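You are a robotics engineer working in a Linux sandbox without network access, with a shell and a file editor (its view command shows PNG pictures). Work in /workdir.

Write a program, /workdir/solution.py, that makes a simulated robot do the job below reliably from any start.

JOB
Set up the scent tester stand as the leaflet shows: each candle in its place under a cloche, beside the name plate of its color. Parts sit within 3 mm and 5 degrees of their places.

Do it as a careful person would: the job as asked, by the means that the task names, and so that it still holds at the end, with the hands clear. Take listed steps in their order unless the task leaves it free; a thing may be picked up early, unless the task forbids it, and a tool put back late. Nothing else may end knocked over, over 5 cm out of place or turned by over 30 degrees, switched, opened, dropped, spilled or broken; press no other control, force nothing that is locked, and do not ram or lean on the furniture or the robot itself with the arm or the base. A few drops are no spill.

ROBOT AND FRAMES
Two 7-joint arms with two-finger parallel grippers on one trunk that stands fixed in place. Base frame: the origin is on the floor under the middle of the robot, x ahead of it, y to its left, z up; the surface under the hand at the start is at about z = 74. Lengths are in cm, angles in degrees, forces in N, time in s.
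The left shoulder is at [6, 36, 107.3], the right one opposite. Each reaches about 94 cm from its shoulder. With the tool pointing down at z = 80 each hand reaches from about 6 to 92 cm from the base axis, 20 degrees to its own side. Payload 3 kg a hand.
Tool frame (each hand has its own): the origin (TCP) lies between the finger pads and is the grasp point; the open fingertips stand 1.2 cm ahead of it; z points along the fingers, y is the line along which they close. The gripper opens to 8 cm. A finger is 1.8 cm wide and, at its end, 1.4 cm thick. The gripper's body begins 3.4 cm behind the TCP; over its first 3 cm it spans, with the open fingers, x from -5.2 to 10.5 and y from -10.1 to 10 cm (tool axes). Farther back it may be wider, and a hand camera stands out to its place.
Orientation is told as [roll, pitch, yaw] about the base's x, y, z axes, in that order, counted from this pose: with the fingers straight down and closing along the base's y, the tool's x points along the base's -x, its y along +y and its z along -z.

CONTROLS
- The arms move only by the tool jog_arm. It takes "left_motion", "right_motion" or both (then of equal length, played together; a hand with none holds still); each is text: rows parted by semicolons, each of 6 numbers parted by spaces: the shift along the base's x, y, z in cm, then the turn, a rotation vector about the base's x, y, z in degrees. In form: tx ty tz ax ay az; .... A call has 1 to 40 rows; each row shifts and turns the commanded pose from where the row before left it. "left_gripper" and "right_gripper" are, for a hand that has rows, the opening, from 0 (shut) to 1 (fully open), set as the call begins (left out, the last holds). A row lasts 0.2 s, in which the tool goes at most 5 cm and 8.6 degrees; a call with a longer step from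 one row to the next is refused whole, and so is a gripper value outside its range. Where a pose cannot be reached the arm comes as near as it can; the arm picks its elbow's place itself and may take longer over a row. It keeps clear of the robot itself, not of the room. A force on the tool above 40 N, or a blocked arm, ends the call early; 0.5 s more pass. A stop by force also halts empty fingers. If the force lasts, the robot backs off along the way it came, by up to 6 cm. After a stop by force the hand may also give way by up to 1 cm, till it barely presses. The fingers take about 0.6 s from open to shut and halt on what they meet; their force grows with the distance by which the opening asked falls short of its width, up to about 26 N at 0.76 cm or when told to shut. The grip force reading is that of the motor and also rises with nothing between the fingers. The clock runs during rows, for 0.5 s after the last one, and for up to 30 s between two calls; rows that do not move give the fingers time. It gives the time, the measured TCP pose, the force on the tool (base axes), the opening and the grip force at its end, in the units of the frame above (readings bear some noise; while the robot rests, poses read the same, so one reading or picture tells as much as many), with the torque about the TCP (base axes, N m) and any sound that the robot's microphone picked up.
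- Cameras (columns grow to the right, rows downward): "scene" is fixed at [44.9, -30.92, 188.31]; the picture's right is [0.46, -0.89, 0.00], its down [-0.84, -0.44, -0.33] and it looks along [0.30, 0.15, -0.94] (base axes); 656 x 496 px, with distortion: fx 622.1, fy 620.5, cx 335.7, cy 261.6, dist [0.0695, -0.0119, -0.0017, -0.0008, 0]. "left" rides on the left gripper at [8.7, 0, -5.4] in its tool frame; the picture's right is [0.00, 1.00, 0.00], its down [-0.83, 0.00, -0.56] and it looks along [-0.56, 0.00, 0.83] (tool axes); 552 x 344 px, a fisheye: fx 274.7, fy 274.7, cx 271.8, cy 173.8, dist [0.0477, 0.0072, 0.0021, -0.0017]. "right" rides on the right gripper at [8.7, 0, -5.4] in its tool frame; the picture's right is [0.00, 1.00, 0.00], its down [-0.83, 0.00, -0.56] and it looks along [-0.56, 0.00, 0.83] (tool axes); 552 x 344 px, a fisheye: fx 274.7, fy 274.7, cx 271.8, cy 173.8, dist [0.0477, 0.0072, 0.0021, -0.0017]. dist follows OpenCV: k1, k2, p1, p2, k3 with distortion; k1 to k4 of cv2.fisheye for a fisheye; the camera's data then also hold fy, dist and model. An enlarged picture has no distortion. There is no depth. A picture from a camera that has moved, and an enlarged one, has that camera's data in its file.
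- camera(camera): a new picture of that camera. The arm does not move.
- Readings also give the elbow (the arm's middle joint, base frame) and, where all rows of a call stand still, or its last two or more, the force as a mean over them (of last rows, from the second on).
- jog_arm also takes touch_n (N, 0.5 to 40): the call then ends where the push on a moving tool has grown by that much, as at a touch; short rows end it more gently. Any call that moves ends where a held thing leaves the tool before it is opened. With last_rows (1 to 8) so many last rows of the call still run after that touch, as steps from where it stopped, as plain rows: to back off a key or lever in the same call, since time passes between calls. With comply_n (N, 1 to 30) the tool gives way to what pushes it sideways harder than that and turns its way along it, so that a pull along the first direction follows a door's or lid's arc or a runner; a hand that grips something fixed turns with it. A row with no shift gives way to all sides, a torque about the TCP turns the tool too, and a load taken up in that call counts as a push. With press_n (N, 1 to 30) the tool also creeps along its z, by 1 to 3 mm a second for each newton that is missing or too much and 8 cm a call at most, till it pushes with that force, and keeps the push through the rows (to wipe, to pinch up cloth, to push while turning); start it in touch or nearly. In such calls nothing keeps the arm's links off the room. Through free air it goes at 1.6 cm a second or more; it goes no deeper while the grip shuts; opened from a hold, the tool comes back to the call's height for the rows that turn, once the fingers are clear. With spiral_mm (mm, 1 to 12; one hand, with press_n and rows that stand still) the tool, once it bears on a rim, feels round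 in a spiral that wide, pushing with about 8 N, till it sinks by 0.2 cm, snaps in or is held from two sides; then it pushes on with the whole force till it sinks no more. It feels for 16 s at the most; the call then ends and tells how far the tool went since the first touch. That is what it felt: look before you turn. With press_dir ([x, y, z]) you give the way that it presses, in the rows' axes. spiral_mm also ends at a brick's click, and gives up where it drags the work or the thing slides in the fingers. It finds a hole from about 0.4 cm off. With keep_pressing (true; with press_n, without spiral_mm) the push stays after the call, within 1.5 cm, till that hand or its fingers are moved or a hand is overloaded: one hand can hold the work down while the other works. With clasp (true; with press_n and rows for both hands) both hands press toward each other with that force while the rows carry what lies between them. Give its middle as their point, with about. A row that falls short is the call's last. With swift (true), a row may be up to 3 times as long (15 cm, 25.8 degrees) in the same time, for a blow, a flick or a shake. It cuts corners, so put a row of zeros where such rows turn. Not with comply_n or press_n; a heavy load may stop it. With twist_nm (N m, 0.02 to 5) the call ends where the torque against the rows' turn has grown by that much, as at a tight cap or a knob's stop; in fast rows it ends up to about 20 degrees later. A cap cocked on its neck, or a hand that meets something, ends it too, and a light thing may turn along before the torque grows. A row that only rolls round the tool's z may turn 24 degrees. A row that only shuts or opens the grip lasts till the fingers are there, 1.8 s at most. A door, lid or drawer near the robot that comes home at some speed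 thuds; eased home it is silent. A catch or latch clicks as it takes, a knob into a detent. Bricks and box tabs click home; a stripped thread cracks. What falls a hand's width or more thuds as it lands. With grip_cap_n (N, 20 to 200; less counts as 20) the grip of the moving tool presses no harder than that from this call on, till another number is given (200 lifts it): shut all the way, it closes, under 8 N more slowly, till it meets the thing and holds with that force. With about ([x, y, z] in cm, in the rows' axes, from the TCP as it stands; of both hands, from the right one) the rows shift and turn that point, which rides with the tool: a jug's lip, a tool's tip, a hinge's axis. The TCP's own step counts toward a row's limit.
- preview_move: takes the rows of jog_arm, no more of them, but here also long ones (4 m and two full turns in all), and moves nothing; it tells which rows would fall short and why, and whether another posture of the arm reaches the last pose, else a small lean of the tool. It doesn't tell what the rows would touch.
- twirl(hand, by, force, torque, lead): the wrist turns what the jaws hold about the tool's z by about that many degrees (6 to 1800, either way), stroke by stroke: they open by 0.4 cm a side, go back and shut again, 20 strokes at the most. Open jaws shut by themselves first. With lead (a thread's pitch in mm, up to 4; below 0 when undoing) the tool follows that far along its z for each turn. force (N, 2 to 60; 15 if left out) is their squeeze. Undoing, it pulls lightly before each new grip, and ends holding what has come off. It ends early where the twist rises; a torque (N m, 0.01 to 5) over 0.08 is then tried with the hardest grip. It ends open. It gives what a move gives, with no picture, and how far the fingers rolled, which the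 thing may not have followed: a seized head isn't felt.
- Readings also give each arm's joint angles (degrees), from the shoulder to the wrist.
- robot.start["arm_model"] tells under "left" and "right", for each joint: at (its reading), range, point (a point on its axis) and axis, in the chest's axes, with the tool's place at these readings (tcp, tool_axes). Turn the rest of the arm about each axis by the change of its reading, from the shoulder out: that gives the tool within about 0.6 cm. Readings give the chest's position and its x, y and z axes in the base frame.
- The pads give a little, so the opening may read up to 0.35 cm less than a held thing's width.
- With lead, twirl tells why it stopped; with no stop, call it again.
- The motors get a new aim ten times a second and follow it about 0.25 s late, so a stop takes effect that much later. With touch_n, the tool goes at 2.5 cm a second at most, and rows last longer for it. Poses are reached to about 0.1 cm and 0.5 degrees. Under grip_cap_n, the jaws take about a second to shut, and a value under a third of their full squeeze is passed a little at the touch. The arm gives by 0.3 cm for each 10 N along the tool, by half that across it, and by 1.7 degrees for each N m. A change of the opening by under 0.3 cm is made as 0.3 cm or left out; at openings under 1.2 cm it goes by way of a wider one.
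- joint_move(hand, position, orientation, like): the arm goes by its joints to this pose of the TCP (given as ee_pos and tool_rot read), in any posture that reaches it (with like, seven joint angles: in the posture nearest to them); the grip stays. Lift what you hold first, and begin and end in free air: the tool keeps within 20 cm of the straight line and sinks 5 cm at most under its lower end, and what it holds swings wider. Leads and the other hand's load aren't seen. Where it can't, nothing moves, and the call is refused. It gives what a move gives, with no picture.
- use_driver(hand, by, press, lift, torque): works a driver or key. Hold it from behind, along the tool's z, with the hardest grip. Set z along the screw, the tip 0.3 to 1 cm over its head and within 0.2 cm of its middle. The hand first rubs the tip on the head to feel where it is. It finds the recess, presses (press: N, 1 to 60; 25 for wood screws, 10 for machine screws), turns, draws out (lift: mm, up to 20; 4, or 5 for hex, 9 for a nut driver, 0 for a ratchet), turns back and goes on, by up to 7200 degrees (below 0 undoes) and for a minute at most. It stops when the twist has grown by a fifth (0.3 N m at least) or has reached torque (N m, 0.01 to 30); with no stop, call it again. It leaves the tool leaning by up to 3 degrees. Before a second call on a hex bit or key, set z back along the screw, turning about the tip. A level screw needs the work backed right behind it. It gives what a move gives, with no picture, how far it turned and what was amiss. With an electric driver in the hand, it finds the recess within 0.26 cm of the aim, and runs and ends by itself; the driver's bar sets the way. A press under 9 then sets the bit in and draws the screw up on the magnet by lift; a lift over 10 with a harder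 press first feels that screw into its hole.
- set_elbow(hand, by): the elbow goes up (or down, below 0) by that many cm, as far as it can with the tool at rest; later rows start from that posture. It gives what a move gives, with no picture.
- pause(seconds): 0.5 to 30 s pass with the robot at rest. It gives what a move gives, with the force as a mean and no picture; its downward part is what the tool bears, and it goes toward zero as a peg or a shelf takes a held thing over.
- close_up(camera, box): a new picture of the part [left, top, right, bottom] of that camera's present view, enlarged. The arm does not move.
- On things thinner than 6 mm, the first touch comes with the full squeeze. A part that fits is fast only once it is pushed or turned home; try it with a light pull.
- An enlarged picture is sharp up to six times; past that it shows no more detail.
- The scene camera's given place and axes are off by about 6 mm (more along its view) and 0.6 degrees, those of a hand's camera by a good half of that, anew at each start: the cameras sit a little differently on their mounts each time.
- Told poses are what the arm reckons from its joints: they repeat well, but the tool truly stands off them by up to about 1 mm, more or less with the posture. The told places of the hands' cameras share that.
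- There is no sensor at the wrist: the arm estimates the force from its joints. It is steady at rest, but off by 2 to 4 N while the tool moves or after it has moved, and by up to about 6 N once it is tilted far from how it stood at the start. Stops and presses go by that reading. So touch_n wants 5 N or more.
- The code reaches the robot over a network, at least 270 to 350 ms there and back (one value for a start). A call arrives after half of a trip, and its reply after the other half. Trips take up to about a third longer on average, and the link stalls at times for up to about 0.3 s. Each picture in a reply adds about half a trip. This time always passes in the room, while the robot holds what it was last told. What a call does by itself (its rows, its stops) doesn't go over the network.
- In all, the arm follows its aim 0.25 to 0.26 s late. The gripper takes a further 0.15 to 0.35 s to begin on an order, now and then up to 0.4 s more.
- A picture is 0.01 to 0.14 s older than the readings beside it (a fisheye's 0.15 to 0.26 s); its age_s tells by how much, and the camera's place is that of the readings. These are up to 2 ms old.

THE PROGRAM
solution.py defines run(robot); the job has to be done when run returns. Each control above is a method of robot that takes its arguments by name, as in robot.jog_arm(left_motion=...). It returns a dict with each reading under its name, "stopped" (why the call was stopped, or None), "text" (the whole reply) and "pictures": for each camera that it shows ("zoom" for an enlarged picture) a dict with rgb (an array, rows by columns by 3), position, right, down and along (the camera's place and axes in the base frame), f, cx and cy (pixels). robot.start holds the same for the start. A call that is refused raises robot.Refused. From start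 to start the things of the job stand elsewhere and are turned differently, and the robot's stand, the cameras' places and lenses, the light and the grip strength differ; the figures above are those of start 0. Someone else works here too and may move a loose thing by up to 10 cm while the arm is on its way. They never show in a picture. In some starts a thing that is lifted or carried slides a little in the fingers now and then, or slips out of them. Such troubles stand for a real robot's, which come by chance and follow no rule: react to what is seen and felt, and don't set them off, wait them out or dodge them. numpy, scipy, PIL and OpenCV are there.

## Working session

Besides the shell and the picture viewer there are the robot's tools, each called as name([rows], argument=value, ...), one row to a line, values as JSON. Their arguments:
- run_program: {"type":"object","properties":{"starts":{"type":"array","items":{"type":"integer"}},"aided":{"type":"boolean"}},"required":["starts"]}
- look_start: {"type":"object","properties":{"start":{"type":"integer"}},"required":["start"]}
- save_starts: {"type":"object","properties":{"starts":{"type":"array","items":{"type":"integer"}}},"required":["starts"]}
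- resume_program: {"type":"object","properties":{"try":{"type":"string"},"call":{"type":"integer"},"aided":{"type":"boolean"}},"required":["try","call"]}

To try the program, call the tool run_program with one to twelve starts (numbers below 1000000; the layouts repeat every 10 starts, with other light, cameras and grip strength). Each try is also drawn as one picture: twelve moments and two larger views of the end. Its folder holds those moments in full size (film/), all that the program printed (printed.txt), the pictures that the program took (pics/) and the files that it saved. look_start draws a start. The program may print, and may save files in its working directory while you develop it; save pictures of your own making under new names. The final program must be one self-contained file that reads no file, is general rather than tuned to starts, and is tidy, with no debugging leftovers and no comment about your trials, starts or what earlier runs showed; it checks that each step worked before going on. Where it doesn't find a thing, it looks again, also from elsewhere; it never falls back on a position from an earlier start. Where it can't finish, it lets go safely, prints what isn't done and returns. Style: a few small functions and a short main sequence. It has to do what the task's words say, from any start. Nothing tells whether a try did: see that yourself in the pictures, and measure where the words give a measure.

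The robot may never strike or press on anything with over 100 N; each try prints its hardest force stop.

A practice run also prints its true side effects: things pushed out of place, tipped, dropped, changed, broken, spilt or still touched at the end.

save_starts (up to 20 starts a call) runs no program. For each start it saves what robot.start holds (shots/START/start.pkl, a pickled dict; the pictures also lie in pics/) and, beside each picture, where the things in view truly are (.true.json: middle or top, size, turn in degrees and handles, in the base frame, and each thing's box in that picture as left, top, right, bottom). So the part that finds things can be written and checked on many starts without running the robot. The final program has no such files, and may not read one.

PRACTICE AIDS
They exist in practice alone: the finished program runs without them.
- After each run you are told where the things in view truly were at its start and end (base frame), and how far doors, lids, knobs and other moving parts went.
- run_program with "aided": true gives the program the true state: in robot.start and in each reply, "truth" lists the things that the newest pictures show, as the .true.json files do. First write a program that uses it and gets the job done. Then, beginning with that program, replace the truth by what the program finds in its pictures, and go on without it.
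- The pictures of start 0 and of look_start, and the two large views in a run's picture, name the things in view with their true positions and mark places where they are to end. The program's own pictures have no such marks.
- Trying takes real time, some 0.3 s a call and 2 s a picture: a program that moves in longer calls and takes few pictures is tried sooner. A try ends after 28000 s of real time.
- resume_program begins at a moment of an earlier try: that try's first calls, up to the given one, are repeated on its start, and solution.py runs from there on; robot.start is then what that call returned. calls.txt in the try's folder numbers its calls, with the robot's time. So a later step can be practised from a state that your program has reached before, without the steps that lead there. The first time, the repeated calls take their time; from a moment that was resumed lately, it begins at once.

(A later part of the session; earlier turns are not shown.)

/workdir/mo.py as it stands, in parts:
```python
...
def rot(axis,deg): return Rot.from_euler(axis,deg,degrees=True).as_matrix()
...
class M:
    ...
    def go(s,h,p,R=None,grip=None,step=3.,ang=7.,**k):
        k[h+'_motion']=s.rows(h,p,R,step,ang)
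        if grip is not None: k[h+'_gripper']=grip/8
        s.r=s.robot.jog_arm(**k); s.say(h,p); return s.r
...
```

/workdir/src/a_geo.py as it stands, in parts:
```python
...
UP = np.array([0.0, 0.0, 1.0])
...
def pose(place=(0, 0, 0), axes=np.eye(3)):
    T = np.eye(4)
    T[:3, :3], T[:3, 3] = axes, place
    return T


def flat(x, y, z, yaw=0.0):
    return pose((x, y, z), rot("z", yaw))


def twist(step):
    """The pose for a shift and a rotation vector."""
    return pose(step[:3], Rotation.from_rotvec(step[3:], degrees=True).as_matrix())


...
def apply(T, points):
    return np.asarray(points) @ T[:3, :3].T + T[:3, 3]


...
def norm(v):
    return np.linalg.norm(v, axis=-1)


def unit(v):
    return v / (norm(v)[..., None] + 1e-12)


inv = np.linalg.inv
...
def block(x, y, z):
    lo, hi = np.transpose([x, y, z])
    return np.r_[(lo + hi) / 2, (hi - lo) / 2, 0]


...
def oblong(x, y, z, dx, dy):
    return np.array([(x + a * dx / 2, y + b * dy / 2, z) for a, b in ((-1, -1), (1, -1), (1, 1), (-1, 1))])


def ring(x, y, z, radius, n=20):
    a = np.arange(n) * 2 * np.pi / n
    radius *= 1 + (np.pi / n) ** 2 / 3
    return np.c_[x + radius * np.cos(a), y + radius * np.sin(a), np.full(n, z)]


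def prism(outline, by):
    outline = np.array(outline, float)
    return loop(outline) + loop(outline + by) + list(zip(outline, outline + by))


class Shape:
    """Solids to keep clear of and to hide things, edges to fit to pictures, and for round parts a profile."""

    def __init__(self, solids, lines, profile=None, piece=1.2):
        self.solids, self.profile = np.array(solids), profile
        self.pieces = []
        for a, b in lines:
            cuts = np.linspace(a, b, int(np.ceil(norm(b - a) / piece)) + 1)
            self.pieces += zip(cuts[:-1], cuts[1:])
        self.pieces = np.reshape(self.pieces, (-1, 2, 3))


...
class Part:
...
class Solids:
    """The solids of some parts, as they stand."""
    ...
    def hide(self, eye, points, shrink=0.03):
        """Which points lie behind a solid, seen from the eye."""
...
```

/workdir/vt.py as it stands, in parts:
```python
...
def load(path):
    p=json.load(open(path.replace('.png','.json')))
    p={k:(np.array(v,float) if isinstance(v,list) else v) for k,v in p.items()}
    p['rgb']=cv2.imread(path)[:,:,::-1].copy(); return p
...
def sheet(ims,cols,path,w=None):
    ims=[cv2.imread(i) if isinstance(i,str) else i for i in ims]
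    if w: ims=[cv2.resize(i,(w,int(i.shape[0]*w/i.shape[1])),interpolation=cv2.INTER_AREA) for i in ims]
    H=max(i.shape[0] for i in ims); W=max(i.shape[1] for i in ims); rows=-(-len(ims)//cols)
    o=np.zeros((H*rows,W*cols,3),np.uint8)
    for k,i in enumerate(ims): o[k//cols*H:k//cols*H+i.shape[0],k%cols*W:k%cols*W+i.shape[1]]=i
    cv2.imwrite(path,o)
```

View /workdir/tmp/a.png

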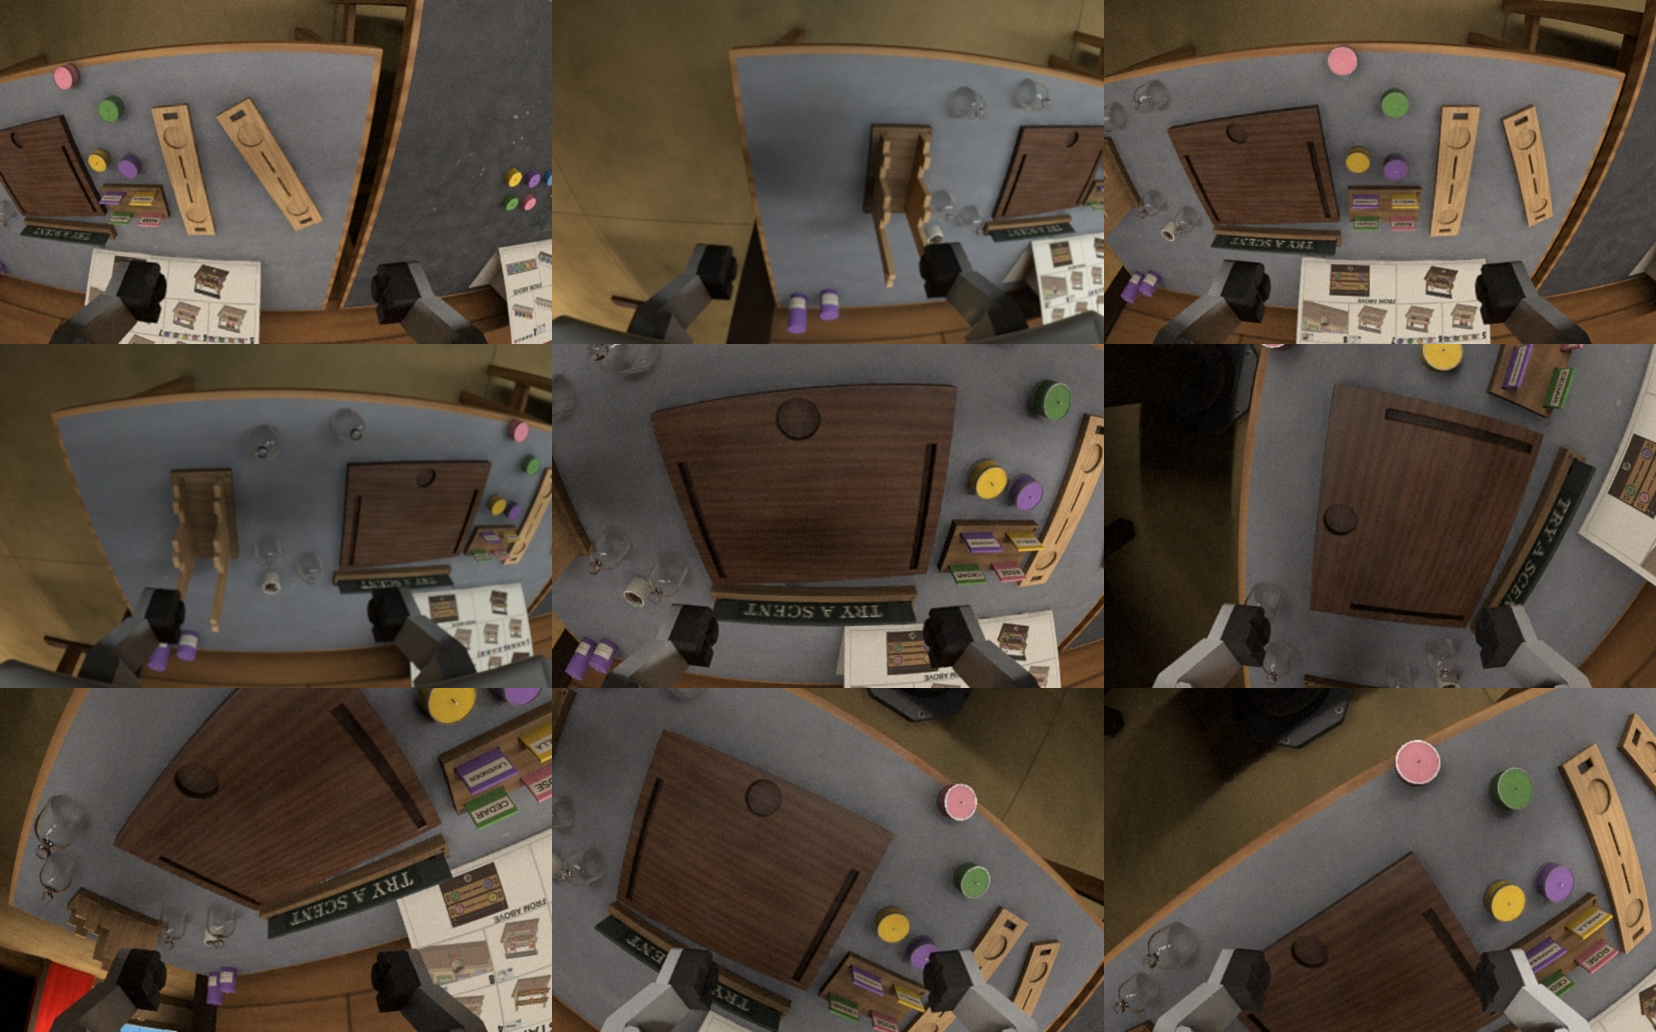

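View /workdir/tmp/b.png

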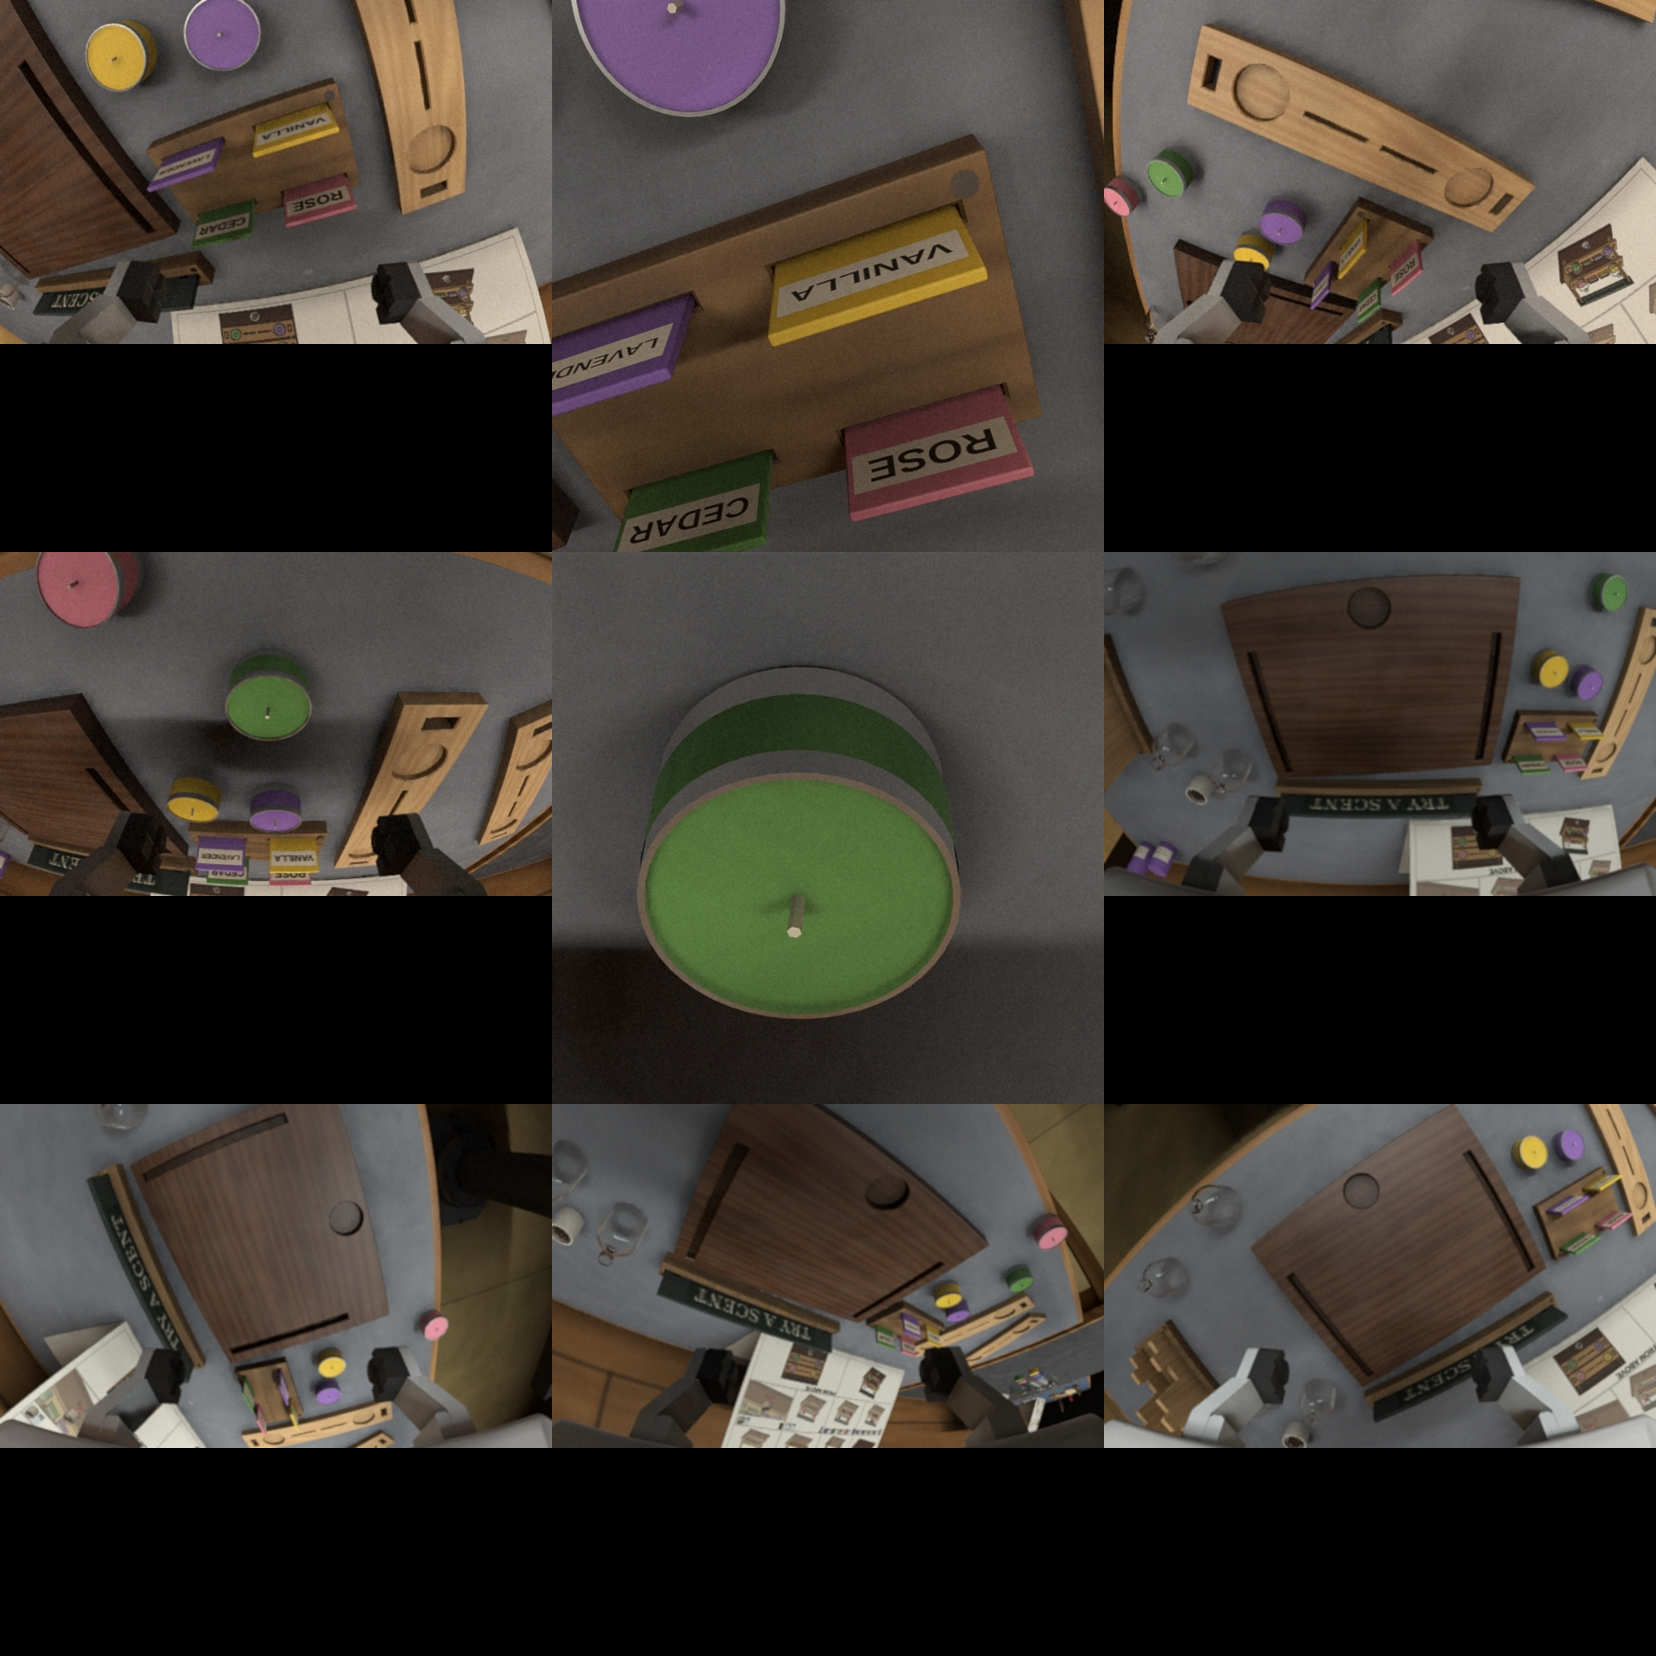

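View /workdir/tmp/c.png

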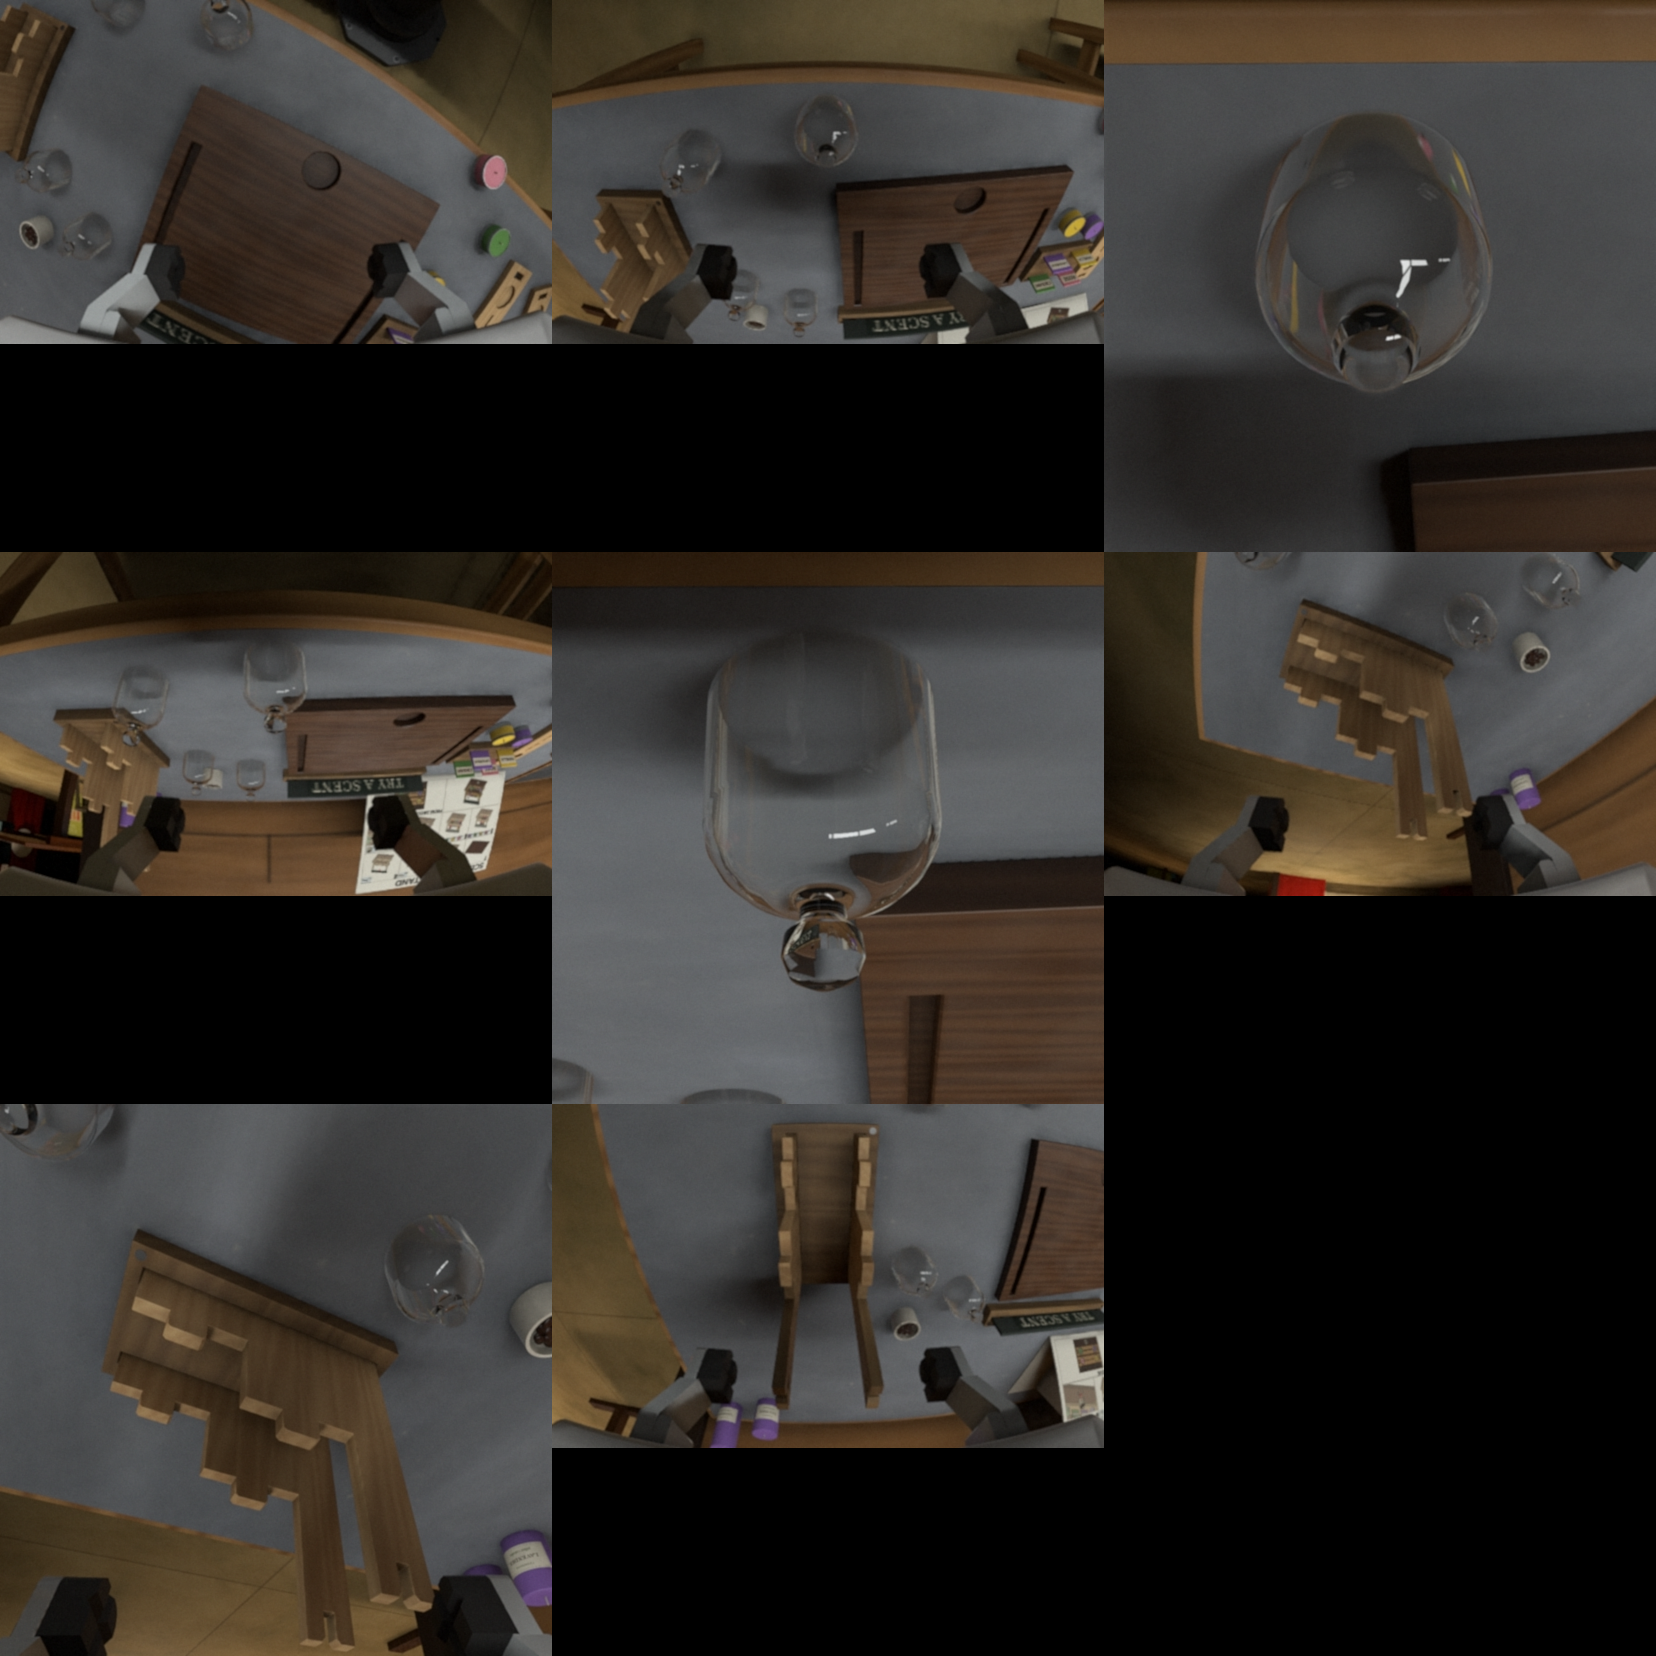

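```bash
cd /workdir; cat > src/b_fit.py <<'EOF'


# ---------------------------------------------------------------- fitting the kit's edges to pictures


class View:
    """A picture, the pose T of its camera, and the hands that may hide things in it."""

    def __init__(self, picture, mount, screens=()):
        self.lens, self.screens = picture, list(screens)
        self.told = pose(picture["position"], np.transpose([picture[k] for k in ("right", "down", "along")]))
        self.T = self.told @ mount
        self.image = cv2.GaussianBlur(picture["rgb"].astype(np.float32), (0, 0), 0.8)

    def project(self, points):
        lens, p = self.lens, apply(inv(self.T), points)
        if lens.get("model") == "fisheye":
            r = norm(p[..., :2]) + 1e-9
            t = np.arctan2(r, p[..., 2])
            scale = t * np.polyval([*lens["dist"][::-1], 1], np.minimum(t * t, 1.7)) / r
        else:
            scale = 1 / np.maximum(p[..., 2], 1e-3)
        return p[..., :2] * scale[..., None] * [lens["f"], lens.get("fy", lens["f"])] + [lens["cx"], lens["cy"]]

    def holds(self, pixels, margin=3):
        return ((pixels > margin) & (pixels < np.array(self.image.shape[1::-1]) - 1 - margin)).all(-1)

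    def sample(self, pixels, image=None):
        image = self.image if image is None else image
        rows = np.clip(pixels, -9, 9999).astype(np.float32).reshape(len(pixels), -1, 2)
        values = cv2.remap(image, rows, None, cv2.INTER_LINEAR, borderMode=cv2.BORDER_REPLICATE)
        return values.reshape(pixels.shape[:-1] + image.shape[2:])


def outline(part, eye):
    """Short pieces of a part's edges, and of its round faces where they turn away from the eye."""
    points, normals = part.shape.skin
    rays = unit(points - apply(inv(part.T), eye))
    grazing = np.flatnonzero(np.abs((rays * normals).sum(-1)) < 0.06)
    grazing = grazing[np.unique(np.round(points[grazing] / 0.5), axis=0, return_index=True)[1]]
    along = 0.2 * np.cross(normals[grazing], rays[grazing])
    return apply(part.T, np.r_[part.shape.pieces, np.stack([points[grazing] - along, points[grazing] + along], 1)])


def find_edges(view, part, solids, reach):
    """For each piece in sight: its middle, the direction across it, and the offsets and strengths of edges near it."""
    pieces = outline(part, view.T[:3, 3])
    ends = view.project(pieces)
    shown = view.holds(ends).all(-1) & (norm(ends[:, 1] - ends[:, 0]) > 1.5)
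    shown[shown] = ~solids.hide(view.T[:3, 3], pieces[shown].mean(1))
    if not shown.any():
        return np.zeros((0, 3)), np.zeros((0, 3)), np.zeros((0, PEAKS)), np.zeros((0, PEAKS))
    pieces, middle = pieces[shown], pieces[shown].mean(1)
    line = view.project(np.linspace(pieces[:, 0], pieces[:, 1], 9, axis=1)[:, 1:-1])
    normal = unit(line[:, -1] - line[:, 0]) @ [[0, 1], [-1, 0]]
    slope = ((view.project(middle[:, None] + 0.01 * np.eye(3)) - view.project(middle)[:, None]) * normal[:, None]).sum(-1)
    scale = 100 * norm(slope)[:, None]
    width = int(reach * np.median(scale)) + PEAKS
    steps = np.arange(-width, width + 1.0)
    profile = view.sample(line[:, :, None] + steps[:, None] * normal[:, None, None]).mean(1)
    change = norm((profile[:, 2:] - profile[:, :-2]) / (profile[:, 2:] + profile[:, :-2] + 30))
    before, here, after = change[:, :-2], change[:, 1:-1], change[:, 2:]
    offset = (steps[2:-2] + (after - before) / (2 * np.maximum(2 * here - before - after, 1e-9))) / scale
    strength = (here > before) * (here >= after) * here ** 2 / (here ** 2 + part.shape.faint ** 2)
    best = np.argsort(-strength / (1 + (offset / reach) ** 2), axis=1)[:, :PEAKS]
    return middle, unit(slope), np.take_along_axis(offset, best, 1), np.take_along_axis(strength, best, 1)


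def best_step(J, offset, strength, so_far, reach, starts):
    """The step that brings most pieces onto edges, by narrowing robust least squares from several starts."""
    steps = np.random.default_rng(0).normal(size=(starts, J.shape[1])) * (np.arange(starts) > 0)[:, None]
    for width in np.geomspace(max(reach / 5, BLUR), BLUR, 10):
        miss = offset - (steps @ J.T)[..., None]
        belief = strength * np.exp(-0.5 * np.minimum(miss / width, 9) ** 2)
        support = belief.sum(-1)
        weight = belief / (support[..., None] + 0.3) / width ** 2
        A = (J.T * weight.sum(-1)[:, None]) @ J + np.eye(J.shape[1])
        steps = np.linalg.solve(A, ((weight * offset).sum(-1) @ J - so_far)[..., None])[..., 0]
    best = np.argmax(np.log(support + 0.3).sum(-1) - 0.5 * norm(steps + so_far) ** 2)
    return steps[best], np.minimum(support[best], 1)


def fit(freedoms, parts, views, others=(), reach=1.0):
    """Moves parts and cameras till the parts' edges lie on those in the views. Gives the share that does, by part.

    A freedom is (things, spread) for things that each move alike in their own axes, or (things, spread, pivot)
    for things that move as one. The spread says how far each shift and turn may be expected to go.
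    """
    so_far = np.zeros(6 * len(freedoms))
    for reach, starts in ((reach, 60), (min(reach, 0.4), 1), (0.2, 1)):
        rows, owners = [], []
        for view in views:
            solids = Solids([*parts, *others, *view.screens])
            for part in parts:
                middle, across, offset, strength = find_edges(view, part, solids, reach)
                J = np.zeros((len(middle), len(freedoms), 6))
                for k, (things, spread, *pivot) in enumerate(freedoms):
                    for thing in {part, view} & set(things):
                        T = pivot[0] if pivot else thing.T
                        turn = np.radians(np.cross(middle - T[:3, 3], across))
                        J[:, k] = np.c_[across @ T[:3, :3], turn @ T[:3, :3]] * spread * (1 if thing is part else -1)
                rows.append((J.reshape(len(J), len(so_far)), offset, strength))
                owners += [part] * len(J)
        if not owners:
            return dict.fromkeys(parts, 0.0)
        step, support = best_step(*map(np.concatenate, zip(*rows)), so_far, reach, starts)
        so_far += step
        for (things, spread, *pivot), u in zip(freedoms, step.reshape(-1, 6)):
            for thing in things:
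                T = pivot[0] if pivot else thing.T
                thing.T = T @ twist(u * spread) @ inv(T) @ thing.T
    owned = {part: support[[owner is part for owner in owners]] for part in parts}
    return {part: values.sum() / (len(values) + 4) for part, values in owned.items()}


PEAKS = 6  # edges kept for each piece
BLUR = 0.05  # how far off an edge a piece may lie and still count
EOF
python - <<'EOF'
import re
s=open('src/a_geo.py').read()
s=s.replace('''    def __init__(self, solids, lines, profile=None, piece=1.2):
        self.solids, self.profile = np.array(solids), profile
        self.pieces = []''','''    def __init__(self, solids, lines, profile=(), piece=1.2, faint=0.05):
        self.solids, self.faint = np.array(solids), faint
        self.skin = lathe(np.reshape(profile, (-1, 2)))
        self.pieces = []''')
s=s.replace('''class Shape:''','''def lathe(profile):
    """Points and normals of the surface that a profile of (radius, height) sweeps about z."""
    (r, z), (dr, dz) = ((profile[1:] + profile[:-1]) / 2).T, unit(np.diff(profile, axis=0)).T
    out = np.r_["0,3", unit(ring(0, 0, 0, 1, 72))].transpose(1, 0, 2)
    return [(a[:, None] * out + b[:, None] * UP).reshape(-1, 3) for a, b in ((r, z), (dz, -dr))]


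class Shape:''').replace('np.r_["0,3", unit(ring(0, 0, 0, 1, 72))].transpose(1, 0, 2)','unit(ring(0, 0, 0, 1, 72))[:, None]')
open('src/a_geo.py','w').write(s)
EOF
cat > dv.py <<'EOF'
"""dev helpers"""
import pickle, json, glob, time, sys
import numpy as np, cv2
for f in sorted(glob.glob('/workdir/src/*.py')): exec(compile(open(f).read(),f,'exec'),globals())
import vt
np.set_printoptions(precision=3,suppress=True,linewidth=160)
def draw(view,parts,others=(),k=2,gain=1.5,box=None):
    im=np.clip(cv2.resize(view.lens['rgb'][:,:,::-1],None,fx=k,fy=k,interpolation=cv2.INTER_CUBIC)*float(gain),0,255).astype(np.uint8)
    S=Solids([*parts,*others,*view.screens])
    for p in parts:
        pc=outline(p,view.T[:3,3])
        if not len(pc): continue
        pc=pc[~S.hide(view.T[:3,3],pc.mean(1))]
        pc=np.stack([pc[:,0]*.8+pc[:,1]*.2,pc[:,0]*.2+pc[:,1]*.8],1)
        for a,b in np.clip((view.project(pc)+.5)*k-.5,-9999,9999):
            cv2.line(im,tuple((a*16).astype(int)),tuple((b*16).astype(int)),(255,255,0),1,cv2.LINE_AA,4)
    if box: im=im[box[1]*k:box[3]*k,box[0]*k:box[2]*k]
    return im
def truth(n): return json.load(open(glob.glob(f'/workdir/shots/{n%10}/pics/*scene.true.json')[0]))
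def tp(T): return np.r_[T[:3,3],Rotation.from_matrix(T[:3,:3]).as_euler('xyz',degrees=True)]
EOF
python - <<'EOF'
from dv import *
t=truth(2); print(json.dumps(t)[:1500])
s=pickle.load(open('runs/010_start12/shots.pkl','rb')); print(s[0]['pic'].keys(), type(s[0]['pic']['dist']), s[0]['r'])
EOF
```

```text
{"time_s": 0.0, "things": [{"name": "walnut stand base", "centre": [75.5, -9.4, 74.8], "size": [28.0, 22.4, 1.6], "yaw": -85.0, "tilt": 0, "foot_top_z": [74.0, 75.6], "box": [305, 164, 436, 291]}, {"name": "stepped side", "centre": [75.4, -44.3, 83.5], "size": [0.9, 16.0, 18.0], "yaw": -90.0, "tilt": 0, "foot_top_z": [74.5, 92.5], "box": [430, 80, 481, 158]}, {"name": "stepped side", "centre": [75.4, -50.7, 83.5], "size": [0.9, 16.0, 18.0], "yaw": -90.0, "tilt": 0, "foot_top_z": [74.5, 92.5], "box": [448, 64, 495, 142]}, {"name": "tester tier", "centre": [76.5, 25.4, 74.6], "size": [27.0, 5.8, 1.2], "yaw": 3.0, "tilt": 0, "foot_top_z": [74.0, 75.2], "box": [229, 276, 325, 362]}, {"name": "tester tier", "centre": [75.3, 40.9, 74.6], "size": [27.0, 5.8, 1.2], "yaw": 29.0, "tilt": 0, "foot_top_z": [74.0, 75.2], "box": [177, 342, 292, 393]}, {"name": "header board", "centre": [90.9, -9.0, 76.9], "size": [27.0, 0.6, 4.6], "yaw": -90.0, "tilt": 0, "foot_top_z": [74.6, 79.2], "box": [291, 149, 362, 225]}, {"name": "purple tester candle", "centre": [73.4, 15.4, 75.2], "size": [3.8, 3.8, 2.4], "yaw": -103.0, "tilt": 0, "foot_top_z": [74.0, 76.4], "box": [305, 289, 321, 305]}, {"name": "glass cloche", "centre": [59.0, -25.2, 77.2], "size": [4.9, 4.9, 6.5], "yaw": 2.0, "tilt": 0, "foot_top_z": [74.0, 80.5], "box": [446, 212, 467, 233]}, {"name": "purple name plate", "centre": [79.3, 10.5, 76.6], "size": [4.4, 0.3, 4.0], "yaw": -90.0, "tilt": 0, "foot_top_z": [74.6, 78.6], "box":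 [303, 2
dict_keys(['position', 'right', 'down', 'along', 'f', 'cx', 'cy', 'fy', 'dist', 'model', 'age_s', 'rgb']) <class 'numpy.ndarray'> {'stopped': None, 't': 4.0, 'left_ee_pos': [57.96, 40.0, 108.06], 'left_tool_rot': [0.0, 0.0, -0.1], 'left_contact_force': [-2.0, -0.4, 0.2], 'left_wrist_torque': [-0.02, -0.2, 0.12], 'left_finger_gap': 7.99, 'left_gripper_force': 0.1, 'left_joint angles': [-1.4, -4.8, -2.9, 122.8, -0.3, 62.0, -4.2], 'left_elbow': [11.51, 36.6, 139.5], 'right_ee_pos': [57.98, -59.99, 107.95], 'right_tool_rot': [0.0, 0.1, 0.0], 'right_contact_force': [-1.4, 0.1, -0.2], 'right_wrist_torque': [0.03, -0.31, -0.24], 'right_finger_gap': 7.99, 'right_gripper_force': 0.1, 'right_joint angles': [-30.1, 3.9, 5.5, 112.3, -0.5, 63.8, -24.4], 'right_elbow': [15.3, -40.5, 138.31], "right joints allow a turn about the tool's z of": [140.0, -180.0], 'chest position': [-0.01, -0.02, 107.31], 'chest axes': [[1.0, 0.0, 0.0], [0.0, 1.0, 0.0002], [0.0, -0.0002, 1.0]]}
```

```bash
cd /workdir; cat > t1.py <<'EOF'
from dv import *
def hand_shape(gap):
    g=gap/2
    S=[block((-.9,.9),sorted((s*g,s*(g+1.4))),(-.8,1.2)) for s in(-1,1)]+[block((-1.1,1.1),sorted((s*(g+.2),s*(g+2.8))),(-3.4,-.8)) for s in(-1,1)]+[block((-3,3),(-10.2,10.2),(-10,-3.4))]
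    return Shape(S,[l for s in S for l in prism(oblong(s[0],s[1],s[2]-s[5],2*s[3],2*s[4]),(0,0,2*s[5]))])
def toolT(r,h): return pose(r[h+'_ee_pos'],rot('xyz',r[h+'_tool_rot'])@DOWN)
def load(n,run='010'):
    S=pickle.load(open(f'runs/{run}_start{n}/shots.pkl','rb'))
    V=[]
    for s in S:
        v=View(s['pic'],np.eye(4),[Part('hand',toolT(s['r'],s['h']),shape=hand_shape(s['r'][s['h']+'_finger_gap']))]); v.tag=s['tag']; v.h=s['h']; v.r=s['r']; V.append(v)
    return V
def calib(n,V):
    t=truth(n)['things'][0]
    base=Part('base',flat(*t['centre'][:2],74,t['yaw']))
    C=[v for v in V if v.tag in('c','s')]
    t0=time.time()
    fr=[([base],np.array([.3,.3,.1,.05,.05,1]))]+[([v for v in V if v.h==h],np.array([.3,.3,.3,.4,.4,.4])) for h in HANDS]
    sc=fit(fr,[base],C,reach=1.5)
    print(n,t['centre'],t['yaw'],tp(base.T),sc[base],time.time()-t0)
    for h in HANDS:
        v=[v for v in V if v.h==h][0]; print('  ',h,tp(inv(v.told)@v.T))
    return base
if __name__=='__main__':
  for n in (14,18,12):
    V=load(n); base=calib(n,V)
    for v in V:
        if v.tag=='c':
            b=Part('base',base.T.copy()); sc=fit([([b],np.array([.2,.2,.2,.05,.05,.5]))],[b],[v],reach=.5); print('     ',v.h,tp(inv(base.T)@b.T),round(sc[b],2))
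  C=[v for v in V if v.tag=='c']
  vt.sheet([draw(v,[base]+v.screens) for v in (C[0],C[2],C[5],C[7])],2,'tmp/a.png')
EOF
python t1.py
```

```text
14 [74.7, -14.0, 74.8] -90.0 [ 74.591 -14.042  73.882  -0.17   -0.027 -90.003] 0.5930485298771312 0.1405651569366455
   left [-0.377 -0.215  0.072 -0.287 -0.212  0.103]
   right [-0.034  0.172 -0.155 -0.006  0.094  0.211]
      left [-0.066  0.059 -0.    -0.003  0.002  0.435] 0.86
      left [-0.029 -0.064  0.034 -0.013 -0.001  0.06 ] 0.75
      left [-0.013  0.038 -0.005 -0.012 -0.008 -0.027] 0.76
      left [ 0.015 -0.067  0.024  0.038  0.016 -0.029] 0.64
      left [-0.026  0.06  -0.056  0.007 -0.003  0.048] 0.59
      right [ 0.008  0.001 -0.019  0.05   0.009 -0.013] 0.67
      right [ 0.004 -0.022  0.031 -0.01   0.004 -0.073] 0.69
      right [-0.012 -0.002 -0.084 -0.014  0.036  0.033] 0.74
      right [ 0.091  0.037 -0.062  0.012  0.01   0.01 ] 0.75
      right [ 0.023  0.036  0.042  0.006  0.005 -0.068] 0.72
18 [70.2, -17.6, 74.8] 174.0 [ 70.293 -17.614  73.872  -0.031  -0.079 173.76 ] 0.6160072076246319 0.1139218807220459
   left [ 0.047 -0.031 -0.202 -0.111  0.209  0.237]
   right [-0.141  0.21   0.186  0.019 -0.055 -0.274]
      left [-0.016 -0.029  0.103 -0.003  0.057  0.048] 0.74
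      left [ 0.069 -0.071  0.06  -0.002  0.008 -0.043] 0.74
      left [-0.065  0.023 -0.012 -0.017  0.024 -0.123] 0.84
      left [-0.023 -0.003  0.151 -0.012  0.022  0.044] 0.69
      left [ 0.013 -0.003  0.016  0.001 -0.005 -0.011] 0.76
      right [ 0.041  0.037 -0.016  0.004 -0.015 -0.036] 0.81
      right [ 0.01  -0.046 -0.048  0.005  0.001 -0.055] 0.66
      right [ 0.053  0.035 -0.004  0.055  0.029 -0.09 ] 0.79
      right [-0.028  0.066 -0.045 -0.002 -0.02   0.088] 0.7
      right [-0.031 -0.059 -0.015 -0.003 -0.021  0.058] 0.69
12 [75.5, -9.4, 74.8] -85.0 [ 75.504  -9.379  73.917  -0.187  -0.012 -85.419] 0.5264646555785095 0.11666607856750488
   left [ 0.237 -0.218  0.752 -0.03   0.078 -0.291]
   right [-0.409  0.064 -0.818 -0.176  0.3    0.194]
      left [ 0.005 -0.022  0.033 -0.01   0.003  0.031] 0.77
      left [0.019 0.019 0.029 0.007 0.03  0.143] 0.75
      left [ 0.02  -0.002 -0.029 -0.011  0.001 -0.105] 0.69
      left [-0.001 -0.134  0.037  0.029  0.028  0.046] 0.75
      left [-0.069  0.037  0.013 -0.001 -0.001  0.133] 0.8
      right [ 0.005 -0.099  0.004  0.028  0.023 -0.066] 0.65
      right [-0.081  0.066  0.06   0.008 -0.003 -0.015] 0.65
      right [ 0.001  0.013 -0.02  -0.     0.01   0.087] 0.57
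      right [-0.01  -0.209 -0.018  0.012  0.014  0.174] 0.7
      right [-0.009  0.007  0.069  0.015 -0.004  0.007] 0.67
```

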